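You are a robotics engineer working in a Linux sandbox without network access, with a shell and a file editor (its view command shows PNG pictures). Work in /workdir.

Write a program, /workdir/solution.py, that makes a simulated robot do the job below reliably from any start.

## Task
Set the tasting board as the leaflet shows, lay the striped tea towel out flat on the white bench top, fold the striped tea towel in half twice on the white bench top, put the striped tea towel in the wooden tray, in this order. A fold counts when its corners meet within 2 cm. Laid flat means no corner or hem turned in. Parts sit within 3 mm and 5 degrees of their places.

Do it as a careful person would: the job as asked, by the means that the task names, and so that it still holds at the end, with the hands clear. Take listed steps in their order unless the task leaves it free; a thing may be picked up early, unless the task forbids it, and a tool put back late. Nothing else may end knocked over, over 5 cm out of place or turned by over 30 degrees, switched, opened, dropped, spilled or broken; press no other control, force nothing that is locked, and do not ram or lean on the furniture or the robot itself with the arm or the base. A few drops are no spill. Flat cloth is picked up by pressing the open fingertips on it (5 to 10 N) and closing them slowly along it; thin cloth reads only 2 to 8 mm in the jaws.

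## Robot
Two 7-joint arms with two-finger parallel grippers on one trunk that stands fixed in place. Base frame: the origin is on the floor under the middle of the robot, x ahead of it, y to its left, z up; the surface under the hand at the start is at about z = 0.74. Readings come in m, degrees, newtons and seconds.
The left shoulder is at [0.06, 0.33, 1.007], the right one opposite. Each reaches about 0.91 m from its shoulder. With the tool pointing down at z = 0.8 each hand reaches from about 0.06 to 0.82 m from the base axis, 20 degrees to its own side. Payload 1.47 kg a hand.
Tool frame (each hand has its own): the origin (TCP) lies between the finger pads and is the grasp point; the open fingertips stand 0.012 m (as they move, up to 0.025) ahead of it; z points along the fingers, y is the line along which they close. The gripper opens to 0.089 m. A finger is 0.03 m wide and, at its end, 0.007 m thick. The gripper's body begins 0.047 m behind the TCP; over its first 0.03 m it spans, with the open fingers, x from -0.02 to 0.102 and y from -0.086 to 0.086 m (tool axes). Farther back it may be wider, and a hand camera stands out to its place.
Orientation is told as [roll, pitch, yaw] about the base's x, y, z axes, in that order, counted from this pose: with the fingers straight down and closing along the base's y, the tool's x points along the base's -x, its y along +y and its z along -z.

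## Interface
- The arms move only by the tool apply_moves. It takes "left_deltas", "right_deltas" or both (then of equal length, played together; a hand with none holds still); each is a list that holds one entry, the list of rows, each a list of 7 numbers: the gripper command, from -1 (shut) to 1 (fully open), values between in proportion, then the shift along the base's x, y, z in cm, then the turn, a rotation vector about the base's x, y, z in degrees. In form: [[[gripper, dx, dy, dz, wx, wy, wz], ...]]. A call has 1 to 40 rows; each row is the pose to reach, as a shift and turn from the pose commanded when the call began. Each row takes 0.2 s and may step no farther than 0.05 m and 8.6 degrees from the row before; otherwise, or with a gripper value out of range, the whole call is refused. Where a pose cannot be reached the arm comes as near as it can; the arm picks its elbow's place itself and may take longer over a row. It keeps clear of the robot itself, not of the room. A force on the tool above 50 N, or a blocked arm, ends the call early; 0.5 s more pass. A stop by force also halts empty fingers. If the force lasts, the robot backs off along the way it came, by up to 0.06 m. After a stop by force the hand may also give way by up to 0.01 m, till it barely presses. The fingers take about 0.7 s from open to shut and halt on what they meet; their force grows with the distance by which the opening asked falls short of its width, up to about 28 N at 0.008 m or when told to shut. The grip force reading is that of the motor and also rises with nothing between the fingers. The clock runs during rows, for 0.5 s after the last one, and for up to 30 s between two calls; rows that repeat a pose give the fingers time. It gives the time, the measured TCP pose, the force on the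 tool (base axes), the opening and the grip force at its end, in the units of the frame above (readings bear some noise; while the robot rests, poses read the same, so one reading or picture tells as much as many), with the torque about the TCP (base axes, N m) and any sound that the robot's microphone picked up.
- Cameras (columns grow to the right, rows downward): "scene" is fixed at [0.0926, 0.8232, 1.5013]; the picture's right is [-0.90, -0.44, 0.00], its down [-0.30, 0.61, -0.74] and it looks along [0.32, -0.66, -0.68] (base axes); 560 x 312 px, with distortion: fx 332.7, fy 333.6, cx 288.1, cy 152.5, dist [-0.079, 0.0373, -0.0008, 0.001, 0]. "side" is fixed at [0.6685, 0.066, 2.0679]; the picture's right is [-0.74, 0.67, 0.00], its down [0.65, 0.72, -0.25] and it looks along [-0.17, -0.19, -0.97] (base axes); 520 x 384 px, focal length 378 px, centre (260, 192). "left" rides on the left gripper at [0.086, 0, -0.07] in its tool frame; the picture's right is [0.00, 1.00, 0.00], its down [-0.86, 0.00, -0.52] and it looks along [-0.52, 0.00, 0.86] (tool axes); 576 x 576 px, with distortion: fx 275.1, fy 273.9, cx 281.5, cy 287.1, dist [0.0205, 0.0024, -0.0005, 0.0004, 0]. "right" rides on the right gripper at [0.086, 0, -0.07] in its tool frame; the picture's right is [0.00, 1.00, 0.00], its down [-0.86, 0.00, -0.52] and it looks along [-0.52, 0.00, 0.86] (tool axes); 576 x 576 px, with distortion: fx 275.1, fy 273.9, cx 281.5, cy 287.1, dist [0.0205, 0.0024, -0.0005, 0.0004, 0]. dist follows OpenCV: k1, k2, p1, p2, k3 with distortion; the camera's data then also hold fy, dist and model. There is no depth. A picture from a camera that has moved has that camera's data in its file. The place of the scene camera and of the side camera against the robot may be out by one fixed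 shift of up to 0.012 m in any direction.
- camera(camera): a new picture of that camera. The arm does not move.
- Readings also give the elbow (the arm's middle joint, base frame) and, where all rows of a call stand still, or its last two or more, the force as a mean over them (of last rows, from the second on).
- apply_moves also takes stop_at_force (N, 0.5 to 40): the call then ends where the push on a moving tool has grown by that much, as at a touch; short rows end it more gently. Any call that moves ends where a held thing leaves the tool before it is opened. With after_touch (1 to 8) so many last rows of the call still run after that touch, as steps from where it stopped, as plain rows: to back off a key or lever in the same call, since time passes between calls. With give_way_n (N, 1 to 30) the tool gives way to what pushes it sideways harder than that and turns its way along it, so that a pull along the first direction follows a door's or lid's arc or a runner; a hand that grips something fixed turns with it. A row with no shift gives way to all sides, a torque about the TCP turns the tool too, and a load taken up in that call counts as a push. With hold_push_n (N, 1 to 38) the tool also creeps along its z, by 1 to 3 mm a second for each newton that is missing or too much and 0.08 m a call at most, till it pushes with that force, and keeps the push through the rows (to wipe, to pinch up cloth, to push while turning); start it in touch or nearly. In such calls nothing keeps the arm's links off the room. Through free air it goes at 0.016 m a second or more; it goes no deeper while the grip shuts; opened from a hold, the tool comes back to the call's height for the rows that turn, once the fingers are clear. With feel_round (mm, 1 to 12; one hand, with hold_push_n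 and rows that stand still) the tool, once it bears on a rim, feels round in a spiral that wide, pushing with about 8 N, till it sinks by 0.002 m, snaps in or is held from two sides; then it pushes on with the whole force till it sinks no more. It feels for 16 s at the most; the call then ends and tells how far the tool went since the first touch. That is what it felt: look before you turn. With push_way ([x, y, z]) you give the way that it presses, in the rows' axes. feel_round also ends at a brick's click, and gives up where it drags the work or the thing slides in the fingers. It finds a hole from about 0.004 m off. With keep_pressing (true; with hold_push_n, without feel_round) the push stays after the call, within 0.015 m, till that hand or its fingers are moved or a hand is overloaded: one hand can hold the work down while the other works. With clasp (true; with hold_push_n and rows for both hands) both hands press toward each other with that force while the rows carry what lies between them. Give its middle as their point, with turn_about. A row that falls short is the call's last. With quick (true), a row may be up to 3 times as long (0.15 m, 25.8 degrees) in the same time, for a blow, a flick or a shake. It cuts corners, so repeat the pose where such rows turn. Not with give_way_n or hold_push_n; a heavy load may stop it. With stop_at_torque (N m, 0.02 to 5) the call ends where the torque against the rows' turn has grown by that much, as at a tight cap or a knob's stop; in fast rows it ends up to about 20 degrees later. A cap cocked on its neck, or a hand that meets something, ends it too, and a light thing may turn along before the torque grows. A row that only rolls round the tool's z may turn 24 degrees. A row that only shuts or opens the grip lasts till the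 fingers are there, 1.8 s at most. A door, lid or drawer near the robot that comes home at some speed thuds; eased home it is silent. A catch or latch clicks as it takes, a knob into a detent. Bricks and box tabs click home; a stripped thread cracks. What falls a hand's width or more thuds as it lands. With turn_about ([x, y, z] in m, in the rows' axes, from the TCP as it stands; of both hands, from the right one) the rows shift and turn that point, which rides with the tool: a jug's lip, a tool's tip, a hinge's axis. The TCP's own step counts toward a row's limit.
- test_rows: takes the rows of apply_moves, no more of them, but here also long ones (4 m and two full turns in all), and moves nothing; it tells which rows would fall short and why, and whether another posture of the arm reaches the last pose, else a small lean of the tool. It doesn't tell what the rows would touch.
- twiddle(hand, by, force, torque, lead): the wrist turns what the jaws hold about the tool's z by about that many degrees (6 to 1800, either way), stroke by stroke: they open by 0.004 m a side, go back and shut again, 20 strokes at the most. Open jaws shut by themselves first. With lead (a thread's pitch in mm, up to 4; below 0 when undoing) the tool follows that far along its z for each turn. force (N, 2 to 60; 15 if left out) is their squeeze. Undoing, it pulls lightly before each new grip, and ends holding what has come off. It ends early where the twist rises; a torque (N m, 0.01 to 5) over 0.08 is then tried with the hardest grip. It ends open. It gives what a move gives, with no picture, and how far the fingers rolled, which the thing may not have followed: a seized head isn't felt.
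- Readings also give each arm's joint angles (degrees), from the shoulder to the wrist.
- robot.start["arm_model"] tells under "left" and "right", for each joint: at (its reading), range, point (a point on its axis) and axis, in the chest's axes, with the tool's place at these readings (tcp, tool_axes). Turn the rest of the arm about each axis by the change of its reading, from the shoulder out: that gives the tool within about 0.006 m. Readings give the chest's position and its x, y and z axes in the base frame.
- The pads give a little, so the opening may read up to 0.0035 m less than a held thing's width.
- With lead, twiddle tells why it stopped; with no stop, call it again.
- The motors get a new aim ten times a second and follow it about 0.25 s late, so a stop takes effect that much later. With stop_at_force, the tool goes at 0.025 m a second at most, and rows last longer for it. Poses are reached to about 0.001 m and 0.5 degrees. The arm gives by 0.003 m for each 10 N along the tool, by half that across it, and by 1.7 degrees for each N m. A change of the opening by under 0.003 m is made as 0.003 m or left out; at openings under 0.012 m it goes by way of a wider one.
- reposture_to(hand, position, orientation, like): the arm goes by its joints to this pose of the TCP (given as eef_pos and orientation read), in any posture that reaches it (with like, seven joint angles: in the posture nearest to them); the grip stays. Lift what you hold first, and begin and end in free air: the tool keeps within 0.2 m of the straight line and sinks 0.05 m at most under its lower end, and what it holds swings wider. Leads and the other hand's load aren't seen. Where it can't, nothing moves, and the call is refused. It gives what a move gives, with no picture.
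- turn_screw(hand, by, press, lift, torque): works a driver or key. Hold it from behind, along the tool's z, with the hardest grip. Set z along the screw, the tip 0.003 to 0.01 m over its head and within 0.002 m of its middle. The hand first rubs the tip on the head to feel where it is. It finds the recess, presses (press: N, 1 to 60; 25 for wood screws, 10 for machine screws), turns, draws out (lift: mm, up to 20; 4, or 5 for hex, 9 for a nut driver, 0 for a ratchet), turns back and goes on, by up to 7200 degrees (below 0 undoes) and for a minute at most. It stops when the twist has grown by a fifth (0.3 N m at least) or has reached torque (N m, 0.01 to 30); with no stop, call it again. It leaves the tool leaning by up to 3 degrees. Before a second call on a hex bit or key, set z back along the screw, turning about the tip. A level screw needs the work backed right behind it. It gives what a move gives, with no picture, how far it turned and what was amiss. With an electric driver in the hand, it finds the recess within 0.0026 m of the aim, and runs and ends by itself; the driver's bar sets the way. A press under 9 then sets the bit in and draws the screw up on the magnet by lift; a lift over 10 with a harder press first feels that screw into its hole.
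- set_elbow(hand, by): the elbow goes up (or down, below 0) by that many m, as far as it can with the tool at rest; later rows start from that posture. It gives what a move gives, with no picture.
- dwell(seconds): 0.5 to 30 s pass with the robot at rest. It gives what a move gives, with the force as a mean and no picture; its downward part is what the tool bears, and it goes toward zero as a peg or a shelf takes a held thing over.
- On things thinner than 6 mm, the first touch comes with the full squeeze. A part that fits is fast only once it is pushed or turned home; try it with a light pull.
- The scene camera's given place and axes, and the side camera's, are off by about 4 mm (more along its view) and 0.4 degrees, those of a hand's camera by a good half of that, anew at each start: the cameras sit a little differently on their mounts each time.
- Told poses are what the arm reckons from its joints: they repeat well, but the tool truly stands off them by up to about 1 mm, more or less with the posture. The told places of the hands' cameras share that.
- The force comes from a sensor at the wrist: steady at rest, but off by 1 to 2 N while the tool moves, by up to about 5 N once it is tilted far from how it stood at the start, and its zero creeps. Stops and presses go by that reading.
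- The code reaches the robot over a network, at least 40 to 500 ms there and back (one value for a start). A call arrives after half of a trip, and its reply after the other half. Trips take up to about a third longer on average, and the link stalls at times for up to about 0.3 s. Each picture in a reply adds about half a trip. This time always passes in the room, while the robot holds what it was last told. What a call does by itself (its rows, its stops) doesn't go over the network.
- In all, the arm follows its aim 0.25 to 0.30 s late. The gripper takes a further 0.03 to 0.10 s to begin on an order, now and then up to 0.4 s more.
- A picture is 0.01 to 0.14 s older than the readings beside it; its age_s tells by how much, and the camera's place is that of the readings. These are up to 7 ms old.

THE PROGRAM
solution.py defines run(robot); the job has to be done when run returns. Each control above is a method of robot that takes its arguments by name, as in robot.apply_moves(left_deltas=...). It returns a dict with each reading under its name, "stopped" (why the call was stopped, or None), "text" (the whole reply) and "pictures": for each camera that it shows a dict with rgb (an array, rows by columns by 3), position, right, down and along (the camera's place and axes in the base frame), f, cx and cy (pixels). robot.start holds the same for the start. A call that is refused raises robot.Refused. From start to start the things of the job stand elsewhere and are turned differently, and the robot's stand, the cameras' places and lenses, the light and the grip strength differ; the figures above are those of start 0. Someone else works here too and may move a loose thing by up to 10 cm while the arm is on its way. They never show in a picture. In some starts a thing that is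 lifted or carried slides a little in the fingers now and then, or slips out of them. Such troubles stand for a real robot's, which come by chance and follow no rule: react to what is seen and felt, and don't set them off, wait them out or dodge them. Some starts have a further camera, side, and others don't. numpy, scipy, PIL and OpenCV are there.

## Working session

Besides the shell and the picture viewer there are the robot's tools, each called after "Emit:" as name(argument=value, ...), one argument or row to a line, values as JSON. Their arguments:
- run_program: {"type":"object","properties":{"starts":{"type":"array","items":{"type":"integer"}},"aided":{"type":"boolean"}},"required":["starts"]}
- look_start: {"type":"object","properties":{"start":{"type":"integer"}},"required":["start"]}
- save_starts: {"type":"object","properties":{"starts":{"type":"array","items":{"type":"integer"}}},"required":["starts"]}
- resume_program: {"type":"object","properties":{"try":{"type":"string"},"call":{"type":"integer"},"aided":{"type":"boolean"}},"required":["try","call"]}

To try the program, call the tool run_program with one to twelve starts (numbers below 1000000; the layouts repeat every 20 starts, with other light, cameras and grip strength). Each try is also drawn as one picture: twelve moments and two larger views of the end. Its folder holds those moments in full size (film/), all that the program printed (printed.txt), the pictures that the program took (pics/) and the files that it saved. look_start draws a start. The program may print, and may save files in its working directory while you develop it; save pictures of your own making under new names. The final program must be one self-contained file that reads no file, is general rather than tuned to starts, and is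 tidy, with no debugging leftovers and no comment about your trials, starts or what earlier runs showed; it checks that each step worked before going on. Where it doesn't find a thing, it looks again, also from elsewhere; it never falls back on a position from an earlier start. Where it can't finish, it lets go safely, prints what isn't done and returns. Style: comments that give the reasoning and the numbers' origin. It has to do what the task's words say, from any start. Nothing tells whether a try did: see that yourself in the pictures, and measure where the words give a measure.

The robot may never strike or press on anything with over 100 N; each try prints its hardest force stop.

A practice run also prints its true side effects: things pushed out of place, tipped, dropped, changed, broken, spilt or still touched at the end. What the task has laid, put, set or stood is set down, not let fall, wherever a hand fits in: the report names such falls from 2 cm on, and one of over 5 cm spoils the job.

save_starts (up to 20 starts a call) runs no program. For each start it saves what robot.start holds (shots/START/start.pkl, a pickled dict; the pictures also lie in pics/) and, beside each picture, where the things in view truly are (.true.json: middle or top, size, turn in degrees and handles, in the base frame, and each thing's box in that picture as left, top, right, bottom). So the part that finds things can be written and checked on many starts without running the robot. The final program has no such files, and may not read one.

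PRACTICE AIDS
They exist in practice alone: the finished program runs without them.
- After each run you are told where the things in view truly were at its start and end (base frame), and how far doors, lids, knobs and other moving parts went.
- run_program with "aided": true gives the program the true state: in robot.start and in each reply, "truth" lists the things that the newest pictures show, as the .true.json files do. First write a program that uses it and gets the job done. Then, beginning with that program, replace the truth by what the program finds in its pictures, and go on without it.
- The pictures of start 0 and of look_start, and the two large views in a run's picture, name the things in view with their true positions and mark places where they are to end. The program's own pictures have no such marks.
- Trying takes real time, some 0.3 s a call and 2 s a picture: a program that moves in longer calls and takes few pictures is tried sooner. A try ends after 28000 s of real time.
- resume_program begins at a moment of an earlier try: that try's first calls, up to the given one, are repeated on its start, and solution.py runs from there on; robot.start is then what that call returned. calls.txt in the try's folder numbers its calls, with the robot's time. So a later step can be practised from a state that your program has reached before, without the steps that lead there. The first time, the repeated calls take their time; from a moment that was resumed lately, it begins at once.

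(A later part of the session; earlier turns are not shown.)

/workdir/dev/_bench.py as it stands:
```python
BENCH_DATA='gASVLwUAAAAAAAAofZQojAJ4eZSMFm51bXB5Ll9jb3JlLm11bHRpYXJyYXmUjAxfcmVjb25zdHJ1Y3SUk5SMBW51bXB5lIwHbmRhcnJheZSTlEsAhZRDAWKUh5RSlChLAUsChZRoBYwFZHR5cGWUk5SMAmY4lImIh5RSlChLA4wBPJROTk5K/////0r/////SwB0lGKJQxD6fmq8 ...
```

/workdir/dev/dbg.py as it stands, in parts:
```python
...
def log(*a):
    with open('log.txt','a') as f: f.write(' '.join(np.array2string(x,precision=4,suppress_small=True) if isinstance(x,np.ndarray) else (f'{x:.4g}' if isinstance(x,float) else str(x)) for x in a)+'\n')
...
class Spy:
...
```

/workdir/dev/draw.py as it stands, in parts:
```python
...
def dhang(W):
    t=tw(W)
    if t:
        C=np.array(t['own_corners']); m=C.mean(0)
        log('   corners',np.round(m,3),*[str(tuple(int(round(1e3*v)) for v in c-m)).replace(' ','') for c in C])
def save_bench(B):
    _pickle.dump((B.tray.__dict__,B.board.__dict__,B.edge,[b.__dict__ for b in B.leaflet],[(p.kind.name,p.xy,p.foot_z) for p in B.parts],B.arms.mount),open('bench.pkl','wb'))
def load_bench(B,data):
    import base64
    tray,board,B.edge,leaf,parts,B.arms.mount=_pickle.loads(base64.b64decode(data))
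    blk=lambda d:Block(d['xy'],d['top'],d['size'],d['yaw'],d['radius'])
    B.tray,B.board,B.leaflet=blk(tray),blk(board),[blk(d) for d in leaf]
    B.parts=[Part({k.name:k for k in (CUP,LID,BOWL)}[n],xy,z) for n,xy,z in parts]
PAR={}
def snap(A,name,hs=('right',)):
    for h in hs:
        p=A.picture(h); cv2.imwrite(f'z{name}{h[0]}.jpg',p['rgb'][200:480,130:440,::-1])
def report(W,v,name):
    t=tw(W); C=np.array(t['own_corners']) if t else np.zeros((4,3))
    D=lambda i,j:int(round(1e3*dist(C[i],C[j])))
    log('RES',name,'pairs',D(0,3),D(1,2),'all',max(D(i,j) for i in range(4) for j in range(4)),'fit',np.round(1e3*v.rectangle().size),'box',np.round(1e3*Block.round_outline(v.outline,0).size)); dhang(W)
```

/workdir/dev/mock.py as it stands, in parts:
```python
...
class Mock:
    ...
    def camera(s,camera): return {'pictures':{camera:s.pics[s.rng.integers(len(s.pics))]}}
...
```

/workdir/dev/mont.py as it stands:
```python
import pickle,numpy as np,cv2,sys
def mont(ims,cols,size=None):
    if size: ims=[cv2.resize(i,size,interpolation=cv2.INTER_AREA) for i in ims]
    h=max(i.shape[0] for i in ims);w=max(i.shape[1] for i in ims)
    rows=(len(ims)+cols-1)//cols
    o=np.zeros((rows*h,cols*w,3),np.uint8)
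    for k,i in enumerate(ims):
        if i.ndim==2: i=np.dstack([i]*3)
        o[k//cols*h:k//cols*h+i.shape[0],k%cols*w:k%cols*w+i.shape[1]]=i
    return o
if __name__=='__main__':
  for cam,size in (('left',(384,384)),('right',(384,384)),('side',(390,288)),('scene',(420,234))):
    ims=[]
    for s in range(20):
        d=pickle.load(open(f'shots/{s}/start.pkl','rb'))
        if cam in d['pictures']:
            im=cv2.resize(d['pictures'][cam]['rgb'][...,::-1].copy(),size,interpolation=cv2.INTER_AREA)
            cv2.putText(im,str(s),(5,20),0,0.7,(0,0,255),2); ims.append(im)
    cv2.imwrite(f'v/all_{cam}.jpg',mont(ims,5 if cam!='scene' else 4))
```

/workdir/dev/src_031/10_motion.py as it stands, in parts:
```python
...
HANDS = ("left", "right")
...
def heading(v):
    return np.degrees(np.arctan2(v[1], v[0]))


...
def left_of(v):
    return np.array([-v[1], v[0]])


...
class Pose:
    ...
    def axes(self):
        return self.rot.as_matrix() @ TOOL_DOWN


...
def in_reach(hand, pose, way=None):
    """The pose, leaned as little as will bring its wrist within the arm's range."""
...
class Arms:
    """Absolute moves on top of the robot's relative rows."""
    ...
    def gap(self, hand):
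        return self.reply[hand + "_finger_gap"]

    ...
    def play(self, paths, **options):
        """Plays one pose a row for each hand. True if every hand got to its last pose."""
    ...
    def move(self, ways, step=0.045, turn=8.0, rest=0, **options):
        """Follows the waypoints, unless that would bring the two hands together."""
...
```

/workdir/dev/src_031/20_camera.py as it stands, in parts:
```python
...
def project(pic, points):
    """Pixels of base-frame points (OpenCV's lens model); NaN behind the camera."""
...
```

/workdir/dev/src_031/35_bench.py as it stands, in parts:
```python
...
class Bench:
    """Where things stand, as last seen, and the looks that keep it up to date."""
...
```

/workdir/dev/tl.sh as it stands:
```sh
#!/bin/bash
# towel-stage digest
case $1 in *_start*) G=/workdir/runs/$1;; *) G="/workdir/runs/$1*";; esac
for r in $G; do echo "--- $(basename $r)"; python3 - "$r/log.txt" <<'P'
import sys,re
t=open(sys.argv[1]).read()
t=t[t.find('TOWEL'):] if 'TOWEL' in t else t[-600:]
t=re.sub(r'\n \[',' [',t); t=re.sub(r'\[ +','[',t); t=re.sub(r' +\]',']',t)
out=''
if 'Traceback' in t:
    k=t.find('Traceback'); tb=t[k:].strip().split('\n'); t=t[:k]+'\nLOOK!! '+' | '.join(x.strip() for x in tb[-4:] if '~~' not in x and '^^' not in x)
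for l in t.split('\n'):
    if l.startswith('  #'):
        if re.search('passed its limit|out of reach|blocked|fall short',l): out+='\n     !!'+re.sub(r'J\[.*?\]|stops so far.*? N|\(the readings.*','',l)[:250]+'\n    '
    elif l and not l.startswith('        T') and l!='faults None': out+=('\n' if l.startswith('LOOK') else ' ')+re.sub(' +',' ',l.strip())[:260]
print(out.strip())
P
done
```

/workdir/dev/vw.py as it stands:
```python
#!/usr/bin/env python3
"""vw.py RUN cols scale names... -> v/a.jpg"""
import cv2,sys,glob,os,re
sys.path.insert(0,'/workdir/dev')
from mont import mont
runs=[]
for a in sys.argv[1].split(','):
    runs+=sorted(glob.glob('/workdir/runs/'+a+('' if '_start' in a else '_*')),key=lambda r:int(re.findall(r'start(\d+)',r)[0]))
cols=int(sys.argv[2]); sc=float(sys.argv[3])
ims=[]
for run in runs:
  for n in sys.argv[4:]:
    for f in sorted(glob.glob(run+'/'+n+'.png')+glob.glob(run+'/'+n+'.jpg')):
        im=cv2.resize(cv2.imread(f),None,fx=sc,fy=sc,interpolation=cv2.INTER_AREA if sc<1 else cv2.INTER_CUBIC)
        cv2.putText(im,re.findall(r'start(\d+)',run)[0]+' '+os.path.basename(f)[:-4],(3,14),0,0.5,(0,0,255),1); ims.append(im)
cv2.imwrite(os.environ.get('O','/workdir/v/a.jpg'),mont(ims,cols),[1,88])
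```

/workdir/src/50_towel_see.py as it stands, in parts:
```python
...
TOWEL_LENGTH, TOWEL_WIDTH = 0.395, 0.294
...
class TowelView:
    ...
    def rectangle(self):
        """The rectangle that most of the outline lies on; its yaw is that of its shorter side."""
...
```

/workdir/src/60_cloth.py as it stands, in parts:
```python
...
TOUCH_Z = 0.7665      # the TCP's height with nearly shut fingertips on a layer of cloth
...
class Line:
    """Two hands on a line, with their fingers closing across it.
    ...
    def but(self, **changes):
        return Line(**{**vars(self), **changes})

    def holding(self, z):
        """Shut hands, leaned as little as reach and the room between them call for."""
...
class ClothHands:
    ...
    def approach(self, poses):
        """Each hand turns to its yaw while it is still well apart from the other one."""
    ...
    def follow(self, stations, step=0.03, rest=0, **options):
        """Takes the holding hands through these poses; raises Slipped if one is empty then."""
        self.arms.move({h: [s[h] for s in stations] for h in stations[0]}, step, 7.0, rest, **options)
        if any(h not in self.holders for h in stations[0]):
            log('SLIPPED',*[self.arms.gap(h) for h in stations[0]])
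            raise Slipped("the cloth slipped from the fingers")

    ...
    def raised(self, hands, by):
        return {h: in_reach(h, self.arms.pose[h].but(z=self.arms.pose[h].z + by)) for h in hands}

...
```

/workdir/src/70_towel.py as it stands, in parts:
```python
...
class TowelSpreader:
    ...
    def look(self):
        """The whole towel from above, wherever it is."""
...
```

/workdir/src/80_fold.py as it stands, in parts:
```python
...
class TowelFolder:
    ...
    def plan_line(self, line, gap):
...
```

View /workdir/v/a.jpg

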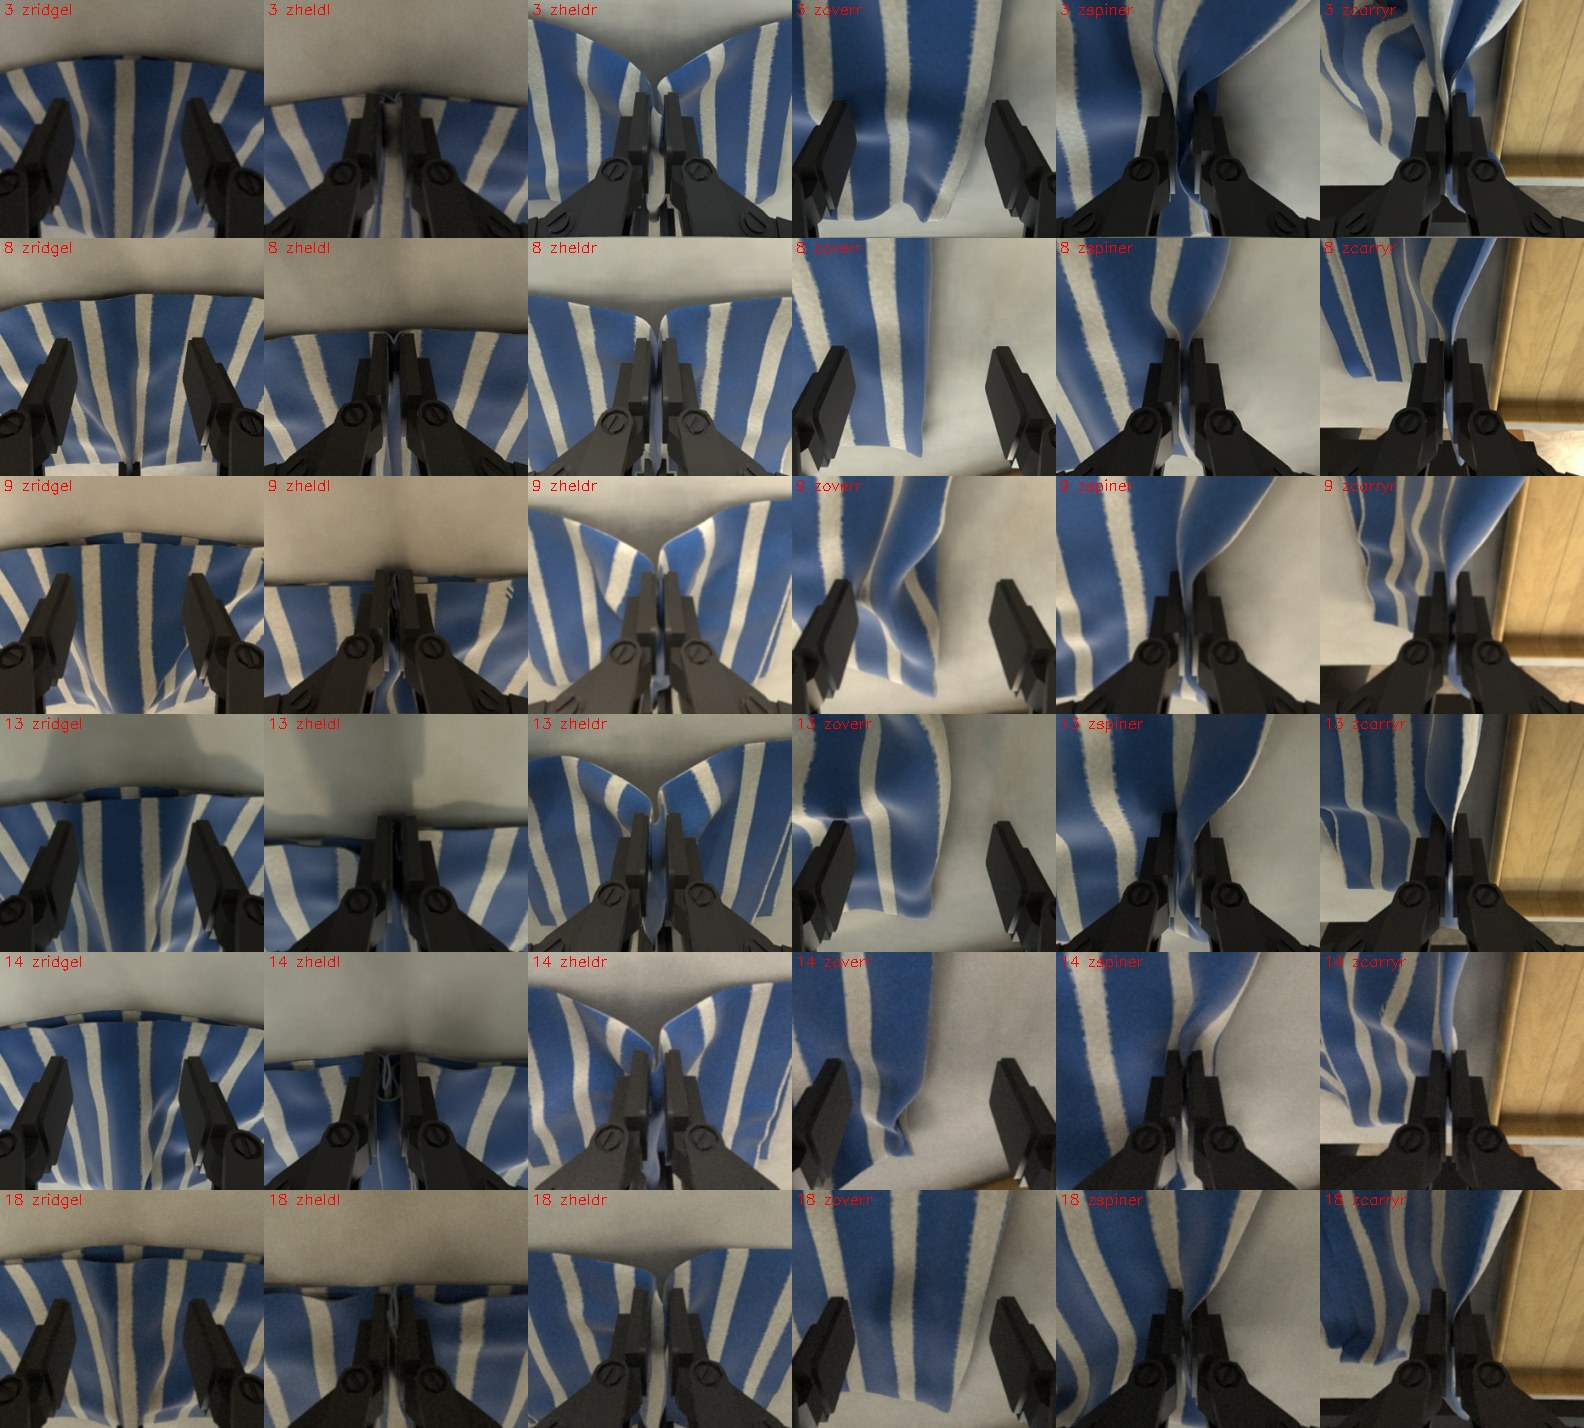

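```bash
cd /workdir; cat dev/r2.py dev/bb.sh mk.sh; cat src/20_camera.py | sed -n 20,131p; sed -n 1,60p src/30_room.py; grep -n "mount \[" -A1 runs/032_start8/log.txt; sed -n '186,192p' runs/032_start8/calls.txt | cut -c1-200; grep -h "top 0.7" runs/032_start{8,9,13,18}/log.txt | grep -E "open (0.5[12]|0.2[6-9])" | cut -c1-60
```

```text
def snap(A,name,hs=('right',)):
    for h in hs:
        p=A.picture(h); cv2.imwrite(f'z{name}{h[0]}.jpg',p['rgb'][250:450,160:410,::-1])
def run(robot):
    S=Spy(robot); A=Arms(S); B=Bench(A); load_bench(B,BENCH_DATA); save_bench(B)
    PAR.update(rounds=3,gap1=0.05,gap2=0.056,off2=0.0058,h=0.025,sweep=0.028,drag=0.025,wipe=0.05,wpush=4); log(PAR)
    try:
        W=TowelSpreader(B); log('TOWEL call',S.n,'origin',W.origin,'mid',W.middle)
        F=TowelFolder(W); H=W.hands
        pinch,unp=H.pinch,H.unpinch; k=[0]
        def p2(poses):
            pinch(poses); k[0]+=1; snap(A,f'{k[0]}a',poses)
        def u2(hs,way):
            snap(A,f'{k[0]}b',hs); dhang(W); unp(hs,way); snap(A,f'{k[0]}c',hs); dhang(W)
        H.pinch,H.unpinch=p2,u2
        v=W.spread_out()
        F.fold_first(F.measure_flat(v.centre))
        v=W.look(); dhang(W); log(v.rectangle().size,Block.round_outline(v.outline,0).size)
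        F.fold_second(v.rectangle())
        v=W.look(); dhang(W); log(v.rectangle().size,Block.round_outline(v.outline,0).size)
    except Exception as e:
        import traceback; log(traceback.format_exc())
#!/bin/bash
# bb.sh RUN -> dev/_bench.py
echo "BENCH_DATA='$(base64 -w0 /workdir/runs/$1/bench.pkl)'" > /workdir/dev/_bench.py
#!/bin/bash
cd /workdir; cat src/[1-8]*.py dev/dbg.py "$@" > solution.py; python3 -m py_compile solution.py
def camera_axes(pic):
    return np.column_stack([pic["right"], pic["down"], pic["along"]])


def remounted(pic, mount):
    """The picture with its camera shifted (m) and turned (rad) by mount, in its own axes."""
    right, down, along = (camera_axes(pic) @ Rotation.from_rotvec(mount[3:]).as_matrix()).T
    return {**pic, "position": pic["position"] + camera_axes(pic) @ mount[:3],
            "right": right, "down": down, "along": along}


def fit_mount(views, z):
    """How the camera sits on its mount, and where some spots at height z truly are.

    Each view is a picture and where it puts the spots; the right mount makes the views agree.
    """
    def places(mount):
        for pic, spots in views:
            true = remounted(pic, mount)
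            rays = np.column_stack([spots, np.full(len(spots), z)]) - pic["position"]
            rays = rays @ camera_axes(pic) @ camera_axes(true).T
            yield true["position"][:2] + rays[:, :2] * (z - true["position"][2]) / rays[:, 2:]

    def disagreement(mount):
        seen = np.array(list(places(mount)))
        # Spots are good to 0.4 mm; the mount is said to be off by 2.5 mm and 0.25 degrees.
        return np.concatenate([(seen - seen.mean(0)).ravel() / 0.0004,
                               mount[:3] / 0.0025, mount[3:] / np.radians(0.25)])

    mount = least_squares(disagreement, np.zeros(6), x_scale=0.002, loss="soft_l1").x
    return mount, np.mean(list(places(mount)), 0)


def unobstructed(pic, uv):
    """Pixels of a hand camera that its fingers, what they hold and the gripper leave free."""
    u, v = uv[..., 0], uv[..., 1]
    if pic["gap"] > 0.08:
        free = (v < 330) | ((u > 192) & (u < 374) & (v < 495))
    else:
        free = v < 296
    return free & (u > 1) & (u < 574) & (v > 1)


class Plan:
    """A hand camera's picture redrawn as seen from straight above, true to scale at height z.

    Rows run along x and columns along y. The colours are divided by the bench top's, which
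    takes out the light and the colour cast.
    """

    def __init__(self, pic, z, centre=None, reach=0.45, cell=0.001):
        if centre is None:
            centre = pic["position"][:2] + 0.12 * unit(pic["along"][:2])
        self.pic, self.z, self.cell = pic, z, cell
        self.low = np.asarray(centre, float) - reach
        xs, ys = (np.arange(a, a + 2 * r, cell) for a, r in zip(self.low, np.broadcast_to(reach, 2)))
        self.xy = np.stack(np.meshgrid(xs, ys, indexing="ij"), -1)
        uv = project(pic, np.dstack([self.xy, np.full(self.xy.shape[:2], z)]))
        uv = np.nan_to_num(uv, nan=-9.0).astype(np.float32)
        self.seen = unobstructed(pic, uv)
        self.colour = cv2.remap(balanced(pic), uv[..., 0], uv[..., 1], cv2.INTER_LINEAR,
                                borderMode=cv2.BORDER_REPLICATE)

    def sample(self, image, xy):
        """The image's values at base-frame places, from the nearest cell."""
        index = np.rint((np.asarray(xy) - self.low) / self.cell).astype(int)
        return image[np.clip(index[..., 0], 0, image.shape[0] - 1),
                     np.clip(index[..., 1], 0, image.shape[1] - 1)]

    def disc(self, diameter):
        size = 2 * int(diameter / self.cell / 2) + 1
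        return cv2.getStructuringElement(cv2.MORPH_ELLIPSE, (size, size))

    def closed(self, mask, diameter):
        return cv2.morphologyEx(mask.astype(np.uint8), cv2.MORPH_CLOSE, self.disc(diameter)) > 0

    def opened(self, mask, diameter):
        return cv2.morphologyEx(mask.astype(np.uint8), cv2.MORPH_OPEN, self.disc(diameter)) > 0

    def outlines(self, mask):
        """Each blob's outline in base-frame metres, the largest blob first."""
        found, _ = cv2.findContours(mask.astype(np.uint8), cv2.RETR_EXTERNAL, cv2.CHAIN_APPROX_NONE)
        found = sorted(found, key=cv2.contourArea, reverse=True)
        return [self.low + self.cell * c[:, 0, ::-1] for c in found]

    def filled(self, outline):
        mask = np.zeros(self.seen.shape, np.uint8)
        cells = np.rint((outline - self.low) / self.cell).astype(np.int32)[:, ::-1]
        return cv2.fillPoly(mask, [np.ascontiguousarray(cells)], 1) > 0

    def shows_all(self, outline):
        """Whether the picture shows some 5 mm all round this outline."""
        round_it = outline[:, None] + 0.005 * np.array([[1, 0], [-1, 0], [0, 1], [0, -1]])
        inside = (round_it > self.low).all() and (round_it < self.xy[-1, -1]).all()
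        return bool(inside and self.sample(self.seen, round_it).all())


def balanced(pic):
    """The picture divided by the bench top's colour: the commonest bright, nearly grey one."""
    if "balanced" not in pic:
        rgb = pic["rgb"].astype(np.float32) + 1.0
        pixels = rgb[:296:3, ::3].reshape(-1, 3)
        tint = pixels[:, 2] / pixels[:, 0]
        grey = pixels[(tint > 0.62) & (tint < 1.25)]
        grey = grey if len(grey) > 500 else pixels
        bright = grey[grey.sum(1) >= np.percentile(grey.sum(1), 55)]
        pic["balanced"] = rgb / np.median(bright, axis=0)
    return pic["balanced"]


def area_of(outline):
    return cv2.contourArea(outline.astype(np.float32))


# ---------------------------------------------------------------------------- the bench

BENCH_Z = 0.74
CLEAR_Z = 0.87                     # a TCP this high has its fingers above the lidded cup
CAMERA_OUT, CAMERA_UP = 0.086, 0.07
# Sizes as the hand cameras measure them.
BOARD_SIDE, BOARD_Z = 0.149, BENCH_Z + 0.018
TRAY_SIZE, TRAY_FLOOR_Z, TRAY_RIM_Z, TRAY_WALL = (0.225, 0.28), BENCH_Z + 0.005, BENCH_Z + 0.025, 0.008


class Block:
    """An upright obstacle: a rectangle, grown by a radius, up to a height."""

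    def __init__(self, xy, top, size=(0.0, 0.0), yaw=0.0, radius=0.0):
        self.xy, self.size = np.array(xy, float), np.array(size, float)
        self.top, self.yaw, self.radius = top, yaw, radius

    @classmethod
    def round_outline(cls, outline, top):
        """The smallest block round an outline; its yaw is that of its shorter side."""
        xy, size, yaw = cv2.minAreaRect((1000 * outline).astype(np.float32))
        yaw += 90.0 if size[0] > size[1] else 0.0
        return cls(np.array(xy) / 1000, top, np.sort(size) / 1000, (yaw + 90.0) % 180.0 - 90.0)

    @property
    def axes(self):
        return np.array([direction(self.yaw), direction(self.yaw + 90.0)])

    @property
    def corners(self):
        return self.xy + (np.array([(-1, -1), (1, -1), (1, 1), (-1, 1)]) * self.size / 2) @ self.axes

    def beside(self, xy):
        """Level distance of places from the block; below zero inside it."""
        out = np.abs((np.asarray(xy)[..., :2] - self.xy) @ self.axes.T) - self.size / 2
        return (np.linalg.norm(np.maximum(out, 0), axis=-1) + np.minimum(out.max(-1), 0)
                - self.radius)

    def clearance(self, points):
        return np.maximum(self.beside(points), points[..., 2] - self.top).min()


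def dark_wood(plan):
    red, _, blue = np.moveaxis(plan.colour, -1, 0)
    return plan.opened((red < 0.62) & (blue < 0.42) & (red > 1.15 * blue) & plan.seen, 0.004)


def find_board(pic):
    plan = Plan(pic, BOARD_Z, cell=0.0015)
    for outline in plan.outlines(dark_wood(plan))[:4]:
        block = Block.round_outline(outline, BOARD_Z)
        # A slanting view adds up to 18 mm of the board's side to its top.
        if (np.abs(block.size - BOARD_SIDE - 0.006) < 0.014).all() and plan.shows_all(outline):
            return block
    return None


def find_tray(pic):
16:mount [ 0.      0.0013 -0.0013 -0.0041  0.0005  0.0005]
17-  #16 32.5s/33 apply  l n9 [0.4985, 0.3182, 0.8476] [0.1, -0.2, -91.6] F[0.32, 0.24, -0.34] g0.0887/0.1 J[-12, 4, 13, 133, -1, 42, 90] 
--
230:mount [-0.001   0.0004 -0.0002 -0.0018 -0.0004  0.0004]
231-   corner errors (0, 2) (-3, 0) (0, -3) (5, -2)
186 491.3 s apply_moves
187 495.6 s apply_moves
188 498.5 s apply_moves
189 498.9 s camera
190 503.4 s apply_moves
191 507.5 s apply_moves
192 510.0 s apply_moves
LOOK 9 call 189 open 0.51 top 0.755 d[294 295 6 4 296 294] z
LOOK 10 call 210 open 0.28 top 0.757 d[11 27 16 1 27 11] z[1
LOOK 11 call 223 open 0.27 top 0.768 d[21 20 5 3 23 19] z[24
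LOOK 8 call 205 open 0.51 top 0.755 d[295 292 9 12 303 284] 
LOOK 9 call 226 open 0.26 top 0.778 d[8 12 18 15 25 7] z[1 2
LOOK 10 call 239 open 0.26 top 0.775 d[2 15 7 17 9 15] z[10 
LOOK 9 call 207 open 0.52 top 0.757 d[297 297 11 14 308 286]
LOOK 10 call 228 open 0.26 top 0.785 d[29 43 40 22 64 8] z[1
LOOK 11 call 241 open 0.27 top 0.78 d[13 48 40 16 54 14] z[2
LOOK 1 call 104 open 0.28 top 0.795 d[88 129 159 165 213 172
LOOK 10 call 217 open 0.52 top 0.751 d[289 295 0 7 289 295] 
LOOK 11 call 240 open 0.29 top 0.759 d[19 30 6 45 15 27] z[1
LOOK 12 call 253 open 0.27 top 0.774 d[20 17 16 18 4 27] z[6
```

```bash
cd /workdir; dev/bb.sh 032_start8; cat > dev/r3.py <<'P'
def scene(A,name):
    p=A.robot.camera(camera='scene')['pictures']['scene']; p={**p,**{k:np.array(p[k],float) for k in ('position','right','down','along')}}
    u,v=project(p,np.array([*W0[0].origin+(0.18,0.2),0.78])); u,v=int(u),int(v)
    im=np.pad(p['rgb'],((100,100),(100,100),(0,0)))[v+100-56:v+100+56,u+100-62:u+100+62,::-1]
    cv2.imwrite(f'z{name}s.jpg',cv2.resize(im,None,fx=2.5,fy=2.5,interpolation=cv2.INTER_CUBIC))
W0=[]
def shots(A,name): snap(A,name,HANDS); scene(A,name); dhang(W0[0])
def fold_over(F,shape):
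    A,H=F.arms,F.hands; P=PAR
    along=shape.axes[0]*np.sign(shape.axes[0,0]); way=left_of(along); gap=P['gap']
    mid=shape.xy; half=TOWEL_WIDTH/2
    line=Line(mid+(-half+gap/2-P['out'])*way,heading(along),shape.size[0]-2*P['inset'],{"left":180.0,"right":0.0})
    poses=F.plan_line(line,gap)
    poses={h:p.but(lean=p.lean+P['roll']*way) for h,p in poses.items()}
    H.approach({h:p.but(z=p.z+0.002) for h,p in poses.items()})
    shares=(1,1,1,1,1,0.88,0.76,0.64,0.52,0.4,0.25,0,0,0)
    A.play({h:[A.pose[h].but(gap=gap*s,xy=A.pose[h].xy+(1-s)*gap/2*way+(0.0002*(k%2)*(k>3),0)) for k,s in enumerate(shares)] for h in HANDS},hold_push_n=P['push'])
    log('pinched',*[A.gap(h) for h in HANDS]); shots(A,'1')
    R=half-gap+P['out']
    def at(a,r=1.0,dz=0.0): return line.but(middle=mid-R*r*np.cos(np.radians(a))*way).holding(TOUCH_Z+0.002+dz+P['h']*R*np.sin(np.radians(a)))
    H.follow([at(a) for a in (20,45,70,90)],step=0.015,rest=1); shots(A,'2')
    H.follow([at(a,P['r'],0.008) for a in (110,135,160,180)],step=0.015,rest=1); shots(A,'3')
    g=P['open']
    A.play({h:[A.pose[h].but(gap=g*s,xy=A.pose[h].xy+s*g/2*way) for s in (0.3,0.6,1,1,1)] for h in HANDS}); shots(A,'4')
    A.move({h:A.pose[h].but(xy=A.pose[h].xy+P['wipe']*way) for h in HANDS},step=0.012,rest=1); shots(A,'5')
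    A.move(H.raised(HANDS,0.04),step=0.02)
    return -way
def run(robot):
    S=Spy(robot); A=Arms(S); B=Bench(A); load_bench(B,BENCH_DATA); save_bench(B); A.mount['right']=np.array([-0.001,0.0004,-0.0002,-0.0018,-0.0004,0.0004])
    PAR.update(gap=0.054,out=0.006,inset=0.022,roll=3,push=6,h=0.85,r=1.0,open=0.03,wipe=0.055); log(PAR)
    try:
        W=TowelSpreader(B); W0.append(W); log('TOWEL call',S.n,'origin',W.origin,'mid',W.middle)
        F=TowelFolder(W)
        v=W.look(); report(W,v,'f1')
        fold_over(F,v.rectangle())
        v=W.look(); report(W,v,'f2')
    except Exception as e:
        import traceback; log(traceback.format_exc())
P
./mk.sh dev/draw.py dev/_bench.py dev/r3.py
```

```text
(no output)
```

Emit:
resume_program(
  try="032_start8",
  call=189,
  aided=true,
)

```text
start 8: the program ran to its end; ended at 501 s after 2 calls; force stops 0; side effects: none; picture: runs/033_start8/film.png
truly, at the start (base frame, m): tasting board middle [0.524, 0.118, 0.749], turned 106.0 degrees; brewing cup middle [0.497, 0.322, 0.768], turned -82.0 degrees; china lid middle [0.433, 0.419, 0.754], turned 178.0 degrees; tasting bowl middle [0.361, 0.05, 0.759], turned -70.0 degrees; tasting bowl middle [0.383, 0.283, 0.759], turned 55.0 degrees; tasting bowl middle [0.608, 0.324, 0.759], turned -44.0 degrees; striped tea towel middle [0.513, -0.127, 0.759], its own corners [[0.415, -0.148, 0.741], [0.499, -0.173, 0.741], [0.575, -0.02, 0.742], [0.468, -0.05, 0.741]], 21% lying open; white bench top top [0.646, -0.11, 0.74], turned -90.0 degrees; towel tray top [0.486, -0.47, 0.745], turned -90.0 degrees; leaflet middle [0.84, 0.258, 0.873], turned -93.0 degrees
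truly, at the end (base frame, m): tasting board middle [0.523, 0.118, 0.749], turned 106.0 degrees; brewing cup middle [0.499, 0.073, 0.779], turned -79.0 degrees; china lid middle [0.499, 0.073, 0.814], turned -180.0 degrees; tasting bowl middle [0.546, 0.162, 0.771], turned -46.0 degrees; tasting bowl middle [0.567, 0.093, 0.771], turned -178.0 degrees; tasting bowl middle [0.479, 0.142, 0.771], turned 45.0 degrees; striped tea towel middle [0.497, -0.146, 0.742], its own corners [[0.416, 0.012, 0.747], [0.671, -0.135, 0.75], [0.669, -0.141, 0.745], [0.414, 0.008, 0.743]], 51% lying open; white bench top top [0.646, -0.11, 0.74], turned -90.0 degrees; towel tray top [0.486, -0.47, 0.745], turned -90.0 degrees
```

```bash
cd /workdir; ls -d runs/033*; dev/tl.sh 033 | sed 's/corners \[[^]]*\]/\n  C/g'; python3 dev/vw.py 033 6 0.85 'z*' o02
```

```text
runs/033_start8
--- 033_start8
TOWEL call 0 origin [0.3164 -0.3572] mid 0.185
LOOK 1 call 2 open 0.51 top 0.755 d[294 295 6 4 296 294] z[7 10 5 3] area 0.057 RES f1 pairs 6 8 all 296 fit [196. 292.] box [200. 296.] 
  C (-126,76,1) (129,-71,4) (127,-77,-1) (-128,72,-3)
LOOK!! poses=F.plan_line(line,gap) | File "solution.py", line 1610, in plan_line | raise Failed("the towel's middle is out of reach") | <run_path>.Failed: the towel's middle is out of reachTraceback (most recent call last):
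  File "/workdir/dev/vw.py", line 16, in <module>
    cv2.imwrite(os.environ.get('O','/workdir/v/a.jpg'),mont(ims,cols),[1,88])
                                                       ~~~~^^^^^^^^^^
  File "/workdir/dev/mont.py", line 4, in mont
    h=max(i.shape[0] for i in ims);w=max(i.shape[1] for i in ims)
ValueError: max() iterable argument is empty
```

```bash
cd /workdir; python3 - <<'P'
t=open('dev/r3.py').read()
t=t.replace("way=left_of(along); gap","way=-left_of(along); gap")
t=t.replace("A.play({h:[A.pose[h].but(gap=g*s,xy=A.pose[h].xy+s*g/2*way) for s","A.play({h:[in_reach(h,A.pose[h].but(gap=g*s,xy=A.pose[h].xy+s*g/2*way)) for s")
t=t.replace("A.move({h:A.pose[h].but(xy=A.pose[h].xy+P['wipe']*way) for h","A.move({h:in_reach(h,A.pose[h].but(xy=A.pose[h].xy+P['wipe']*way)) for h")
open('dev/r3.py','w').write(t)
P
./mk.sh dev/draw.py dev/_bench.py dev/r3.py
cat > dev/rs.sh <<'P'
#!/bin/bash
# digest + montage of the last run
cd /workdir; R=$(ls -d runs/* | tail -1 | sed 's/runs.//; s/_start.*//'); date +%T; dev/tl.sh $R | sed 's/corners \[[^]]*\]/\n  C/g; s/ call [0-9]*//; s/ d\[[^]]*\] z\[[^]]*\] area [0-9.]*//' | grep -v "^TOWEL\|^---"; python3 dev/vw.py $R ${1:-6} ${2:-0.85} "${@:3}" 2>/dev/null
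P
chmod +x dev/rs.sh
```

```text
(no output)
```

Emit:
resume_program(
  try="032_start8",
  call=189,
  aided=true,
)

```text
start 8: the program ran to its end; ended at 551 s after 31 calls; force stops 0; side effects: none; picture: runs/034_start8/film.png
truly, at the start (base frame, m): tasting board middle [0.524, 0.118, 0.749], turned 106.0 degrees; brewing cup middle [0.497, 0.322, 0.768], turned -82.0 degrees; china lid middle [0.433, 0.419, 0.754], turned 178.0 degrees; tasting bowl middle [0.361, 0.05, 0.759], turned -70.0 degrees; tasting bowl middle [0.383, 0.283, 0.759], turned 55.0 degrees; tasting bowl middle [0.608, 0.324, 0.759], turned -44.0 degrees; striped tea towel middle [0.513, -0.127, 0.759], its own corners [[0.415, -0.148, 0.741], [0.499, -0.173, 0.741], [0.575, -0.02, 0.742], [0.468, -0.05, 0.741]], 21% lying open; white bench top top [0.646, -0.11, 0.74], turned -90.0 degrees; towel tray top [0.486, -0.47, 0.745], turned -90.0 degrees; leaflet middle [0.84, 0.258, 0.873], turned -93.0 degrees
truly, at the end (base frame, m): tasting board middle [0.523, 0.118, 0.749], turned 106.0 degrees; brewing cup middle [0.499, 0.073, 0.779], turned -79.0 degrees; china lid middle [0.499, 0.073, 0.814], turned -180.0 degrees; tasting bowl middle [0.546, 0.162, 0.771], turned -46.0 degrees; tasting bowl middle [0.567, 0.093, 0.771], turned -178.0 degrees; tasting bowl middle [0.479, 0.142, 0.771], turned 45.0 degrees; striped tea towel middle [0.59, -0.21, 0.746], its own corners [[0.678, -0.152, 0.751], [0.71, -0.168, 0.749], [0.707, -0.174, 0.745], [0.495, -0.156, 0.741]], 27% lying open; white bench top top [0.646, -0.11, 0.74], turned -90.0 degrees; towel tray top [0.486, -0.47, 0.745], turned -90.0 degrees
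```

```bash
cd /workdir; dev/rs.sh 6 0.85 'z*' 
```

```text
11:29:38
LOOK 1 open 0.51 top 0.755 RES f1 pairs 6 8 all 296 fit [196. 292.] box [200. 296.] 
  C (-126,76,1) (129,-71,4) (127,-77,-1) (-128,72,-3) pinched 0.0116 0.0052 
  C (-102,66,0) (106,-60,4) (104,-65,-1) (-108,58,-5) 
  C (-28,44,61) (99,-29,-16) (97,-35,-21) (-168,21,-24) 
  C (24,20,3) (64,-2,3) (62,-9,-2) (-150,-8,-6) 
  C (28,13,9) (63,-1,2) (61,-7,-3) (-152,-6,-7) 
  C (37,7,9) (60,-4,1) (58,-10,-4) (-154,7,-8)
LOOK 2 open 0.27 top 0.775 RES f2 pairs 183 8 all 215 fit [149. 196.] box [181. 203.] 
  C (31,11,4) (62,-6,2) (60,-11,-2) (-152,7,-6)
```

View /workdir/v/a.jpg

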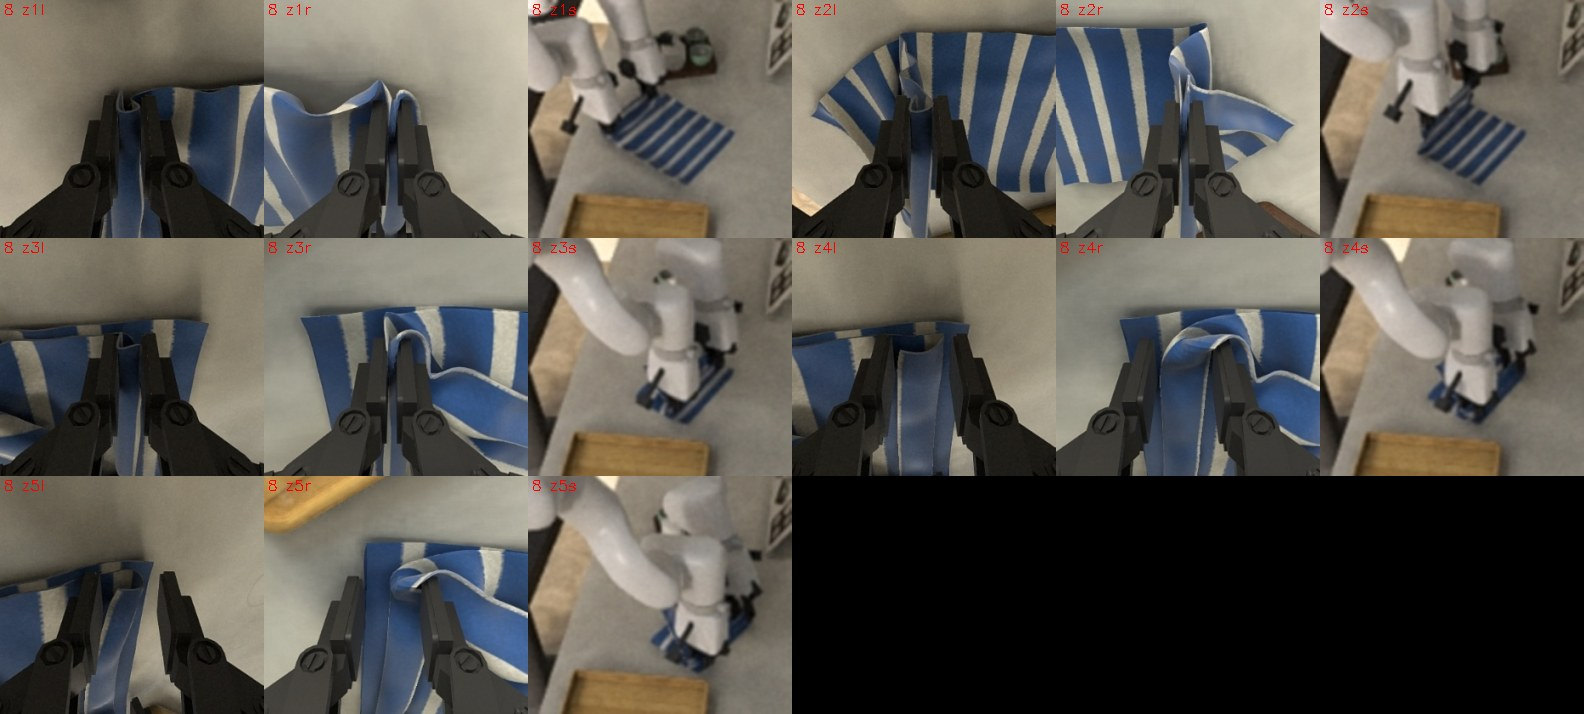

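```bash
cd /workdir; cat > dev/fa.py <<'P'
#!/usr/bin/env python3
"""corner tracks after RES f1, in the frame (across, along, z) mm, relative to the state at f1"""
import sys,re,glob,numpy as np
for run in sum((sorted(glob.glob('/workdir/runs/'+a+('' if 'start' in a else '_*'))) for a in sys.argv[1:]),[]):
    t=open(run+'/log.txt').read()
    if 'RES f1' not in t: continue
    t=t[t.rfind('RES f1'):]; print(run[14:]); C0=None; lab=''
    for l in t.split('\n'):
        m=re.match(r' +corners \[(.*?)\] (.*)',l)
        if not m:
            if l and not l.startswith(('  #','LOOK','   ')): lab+=' '+l[:60]
            continue
        C=1e3*np.array(m[1].split(),float)+np.array([eval(x) for x in m[2].split()])
        if C0 is None:
            C0=C; a=(C[1]+C[2]-C[0]-C[3])[:2]; a/=np.linalg.norm(a); a*=np.sign(a[0]) if abs(a[0])>abs(a[1]) else -np.sign(a[1]); R=np.array([[*a,0],[-a[1],a[0],0],[0,0,1]]).T
            X=(C-C.mean(0))@R; s=X[:,0]>0; up=np.array([C[i,2]>C[3-i,2] for i in range(4)])
            o=[np.where(m)[0][0] if m.any() else 0 for m in (s&up,s&~up,~s&~up,~s&up)]
            print('  f1     ',*[f'{X[i,0]:5.0f},{X[i,1]:3.0f}    ' for i in o],'(order: bottom..top)')
        else:
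            X=(C-C.mean(0))@R; flat=np.ptp(X[:,0])>150 and np.ptp(X[:,2])<25
            if flat: X=(C-C0)@R
            print('  ','moved ' if flat else 'rel   ',*[f'{X[i,0]:5.0f},{X[i,1]:3.0f},{X[i,2]:3.0f}' for i in o],lab)
        lab=''
P
python3 dev/fa.py 032
```

```text
032_start13
  f1        154, -0       143,  0      -154, -4      -143,  4     (order: bottom..top)
   moved     -1,-10,  0    -0, -9,  0     1,-12,  0     3,-12,  0  pinched 0.0092
   moved    -10,-27,  0    -8,-24,  1     3,-32,  0     4,-33,  1 
   moved    -34,-12,  0   -27,-13,  0    32,-17,  0    41,-20, -1  pinched 0.0048
   rel        4,  8,  3    14, -5, -1    -1,  0,-18   -17, -3, 15 
   rel       30, 18, -3     1, -9, -3   -28, -5, -3    -3, -4, 10 
   rel       33, 16, -2     1, -8, -2   -28, -5, -2    -5, -3,  7  RES f2 pairs 24 40 all 64 fit [142. 191.] box [147. 217.]
   rel       30, 20, -2     3, -7, -2   -27, -7, -2    -6, -6,  5  pinched 0.0088
   rel       37,-11, -2    -4, -5, -2   -21, 17, -2   -12, -1,  5 
   rel       35, -4, -8    -5,  4, -8   -17,  8, 14   -13, -8,  2 
   rel       35, -4, -8    -5,  4, -8   -17,  8, 14   -13, -8,  2  RES tray pairs 20 40 all 58 fit [157. 209.] box [166. 230.]
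032_start14
  f1        152,  1       143, -1      -154, -2      -142,  2     (order: bottom..top)
   moved     -1,-18,  1    -0,-15,  0     1,-16,  0     1,-16, -1  pinched 0.0081
   moved     -5,-26,  2    -3,-23,  0     2,-25,  0     5,-26,  1 
   moved    -31,-13,  2   -29,-12,  0    32,-13,  0    37,-16,  1  pinched 0.0109
   rel      -20, 53, 12    83,-68,-22   -30,-34,-22   -33, 49, 32 
   rel       10, 55, -1    52,-62, -1   -70,-46, -0     8, 53,  3 
   rel       10, 54, -1    53,-62, -1   -70,-44, -0     6, 52,  3  RES f2 pairs 123 124 all 127 fit [171. 214.] box [201. 238.]
   rel       10, 55, -1    53,-63, -1   -69,-44, -0     6, 52,  3  pinched 0.0025
   moved    -23,-110, -3  -101,-166, -1    88,-93, -2   264,-130, -4 
   moved     63,-242,  3   -39,-279,  0   193,-217, -2   349,-265,  1 
   moved     62,-241,  3   -39,-278,  0   193,-216, -2   350,-265,  1  RES tray pairs 175 118 all 176 fit [191. 235.] box [214. 292
032_start18
  f1        143, -0       149,  0      -146,  0      -146,  0     (order: bottom..top)
   moved     -1,-14, -1    -0,-13,  0    -1,-11,  0    -1,-12,  0  pinched 0.0101
   moved     -6,-16,  0    -2,-15,  0     2,-16,  0     4,-20,  0 
   moved    -35, -2,  0   -26, -0,  0    40,  1,  0    43, -2,  0  pinched 0.0043
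   rel       23, -2,  2     1, -2,-22   -11,  4,  8   -13,  0, 12 
   rel       18,  5, -2   -26, -3, -2     5,  2,  0     2, -3,  2 
   rel       19,  5, -1   -25, -3, -1     5,  2,  0     2, -4,  2  RES f2 pairs 45 6 all 45 fit [147. 195.] box [152. 203.]
   rel       16,  9, -2   -28, -4, -2     2,  5,  0    11,-10,  3  pinched 0.0036
   rel       15, -7, -2   -17, 23, -2     4, -1,  1    -2,-15,  3 
   rel        7,  4, -9   -11, 10, 19     4,  1, -5    -0,-15, -4 
   rel        7,  4,-10   -11, 10, 18     4,  1, -6    -0,-15, -4  RES tray pairs 33 16 all 35 fit [164. 196.] box [167. 206.]
032_start3
  f1        145,  2       150, -2      -147, -3       150, -2     (order: bottom..top)
   moved     -2,-14,  0    -1,-14,  0     1,-13,  0    -1,-14,  0  pinched 0.0081
   moved     -8,-31,  0    -7,-30,  0     1,-28,  0    -7,-30,  0 
   moved    -18,-27,  0   -10,-29,  0    16,-21,  0   -10,-29,  0  shut 0.0113
   rel      -13, 18,  8    69,-39,-15   -33,-15,-17    69,-39,-15 
   rel       14, 33,  0    28,-41,  0   -45,-24,  0    28,-41,  0 
   rel       14, 32,  0    31,-40,  0   -45,-22,  0    31,-40,  0  RES f2 pairs 74 69 all 80 fit [169. 192.] box [177. 213.]
   rel       14, 33,  0    30,-43,  0   -44,-20,  0    30,-43,  0  pinched 0.0084
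   rel       31,-10,  0   -22,-28,  0   -34, 43,  0   -22,-28,  0 
   rel       32, -4, -5   -58, -7,-10    -9, 18, 15   -58, -7,-10 
   rel       32, -4, -4   -58, -7, -9    -9, 20, 17   -58, -7, -9  RES tray pairs 90 56 all 94 fit [182. 190.] box [194. 198.]
032_start8
  f1        147,  3       148, -3      -147, -2      -148,  2     (order: bottom..top)
   moved     -0, -6,  0    -0, -6,  0     4,-15, -1     3,-15,  1  pinched 0.0055
   moved     -2, -9, -1    -3, -9, -1     6,-20, -2     7,-22,  1 
   moved     -2,-10,  1    -3,-10,  0    23,-10, -1    23,-11,  3  shut 0.0061
   rel       21, -1,-12     8,  4,-18     0,  3, 10   -29, -6, 20 
   rel       -2,  2, -4   -17, -2, -4     9, -1,  2     9,  1,  8 
   rel       -1,  2, -5   -17,  0, -5     9, -2,  2    10, -1,  8  RES f2 pairs 6 16 all 30 fit [158. 195.] box [161. 200.]
   rel       -2,  2, -5   -17, -1, -5     9, -1,  1    10,  1,  8  pinched 0.0049
   rel        2,  2, -5    -9, 13, -5     4, -9,  2     4, -6,  7 
   rel       -4,  9, -4    -9,  8,  7     5, -9, -5     7, -8,  2 
   rel       -4,  9, -4    -9,  7,  7     5, -8, -5     8, -9,  3  RES tray pairs 8 12 all 24 fit [161. 195.] box [164. 202.]
032_start9
  f1        151,  1       142, -1      -152, -3      -141,  3     (order: bottom..top)
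   moved     -1,-18,  1    -1,-15,  1     2,-16,  1     2,-15,  2  pinched 0.0036
   moved     -4,-25,  0    -3,-23,  1     3,-30,  1     2,-31,  2 
   moved    -34,-13,  0   -31,-13,  1    35,-16,  1    38,-19,  2  pinched 0.0044
   rel       19,  6, -1    11,  2, -5   -13, -3, -6   -18, -6, 13 
   rel       13,  5, -2    -4, -2, -2   -13,  0, -2     3, -4,  7 
   rel       12,  6, -2    -4, -2, -2   -12, -2, -2     3, -2,  6  RES f2 pairs 18 18 all 25 fit [133. 191.] box [139. 201.]
   rel       12,  8, -2    -4, -1, -2   -12, -2, -2     4, -5,  6  pinched 0.0036
   rel       12, -7, -2    -3,  5, -2    -6,  8, -2    -3, -6,  5 
   rel        4,  4, -4    -2,  3, -2    -4,  4, -0     2,-12,  6 
   rel        4,  4, -4    -2,  3, -2    -4,  4, -0     2,-11,  6  RES tray pairs 18 7 all 18 fit [145. 194.] box [150. 203.]
```

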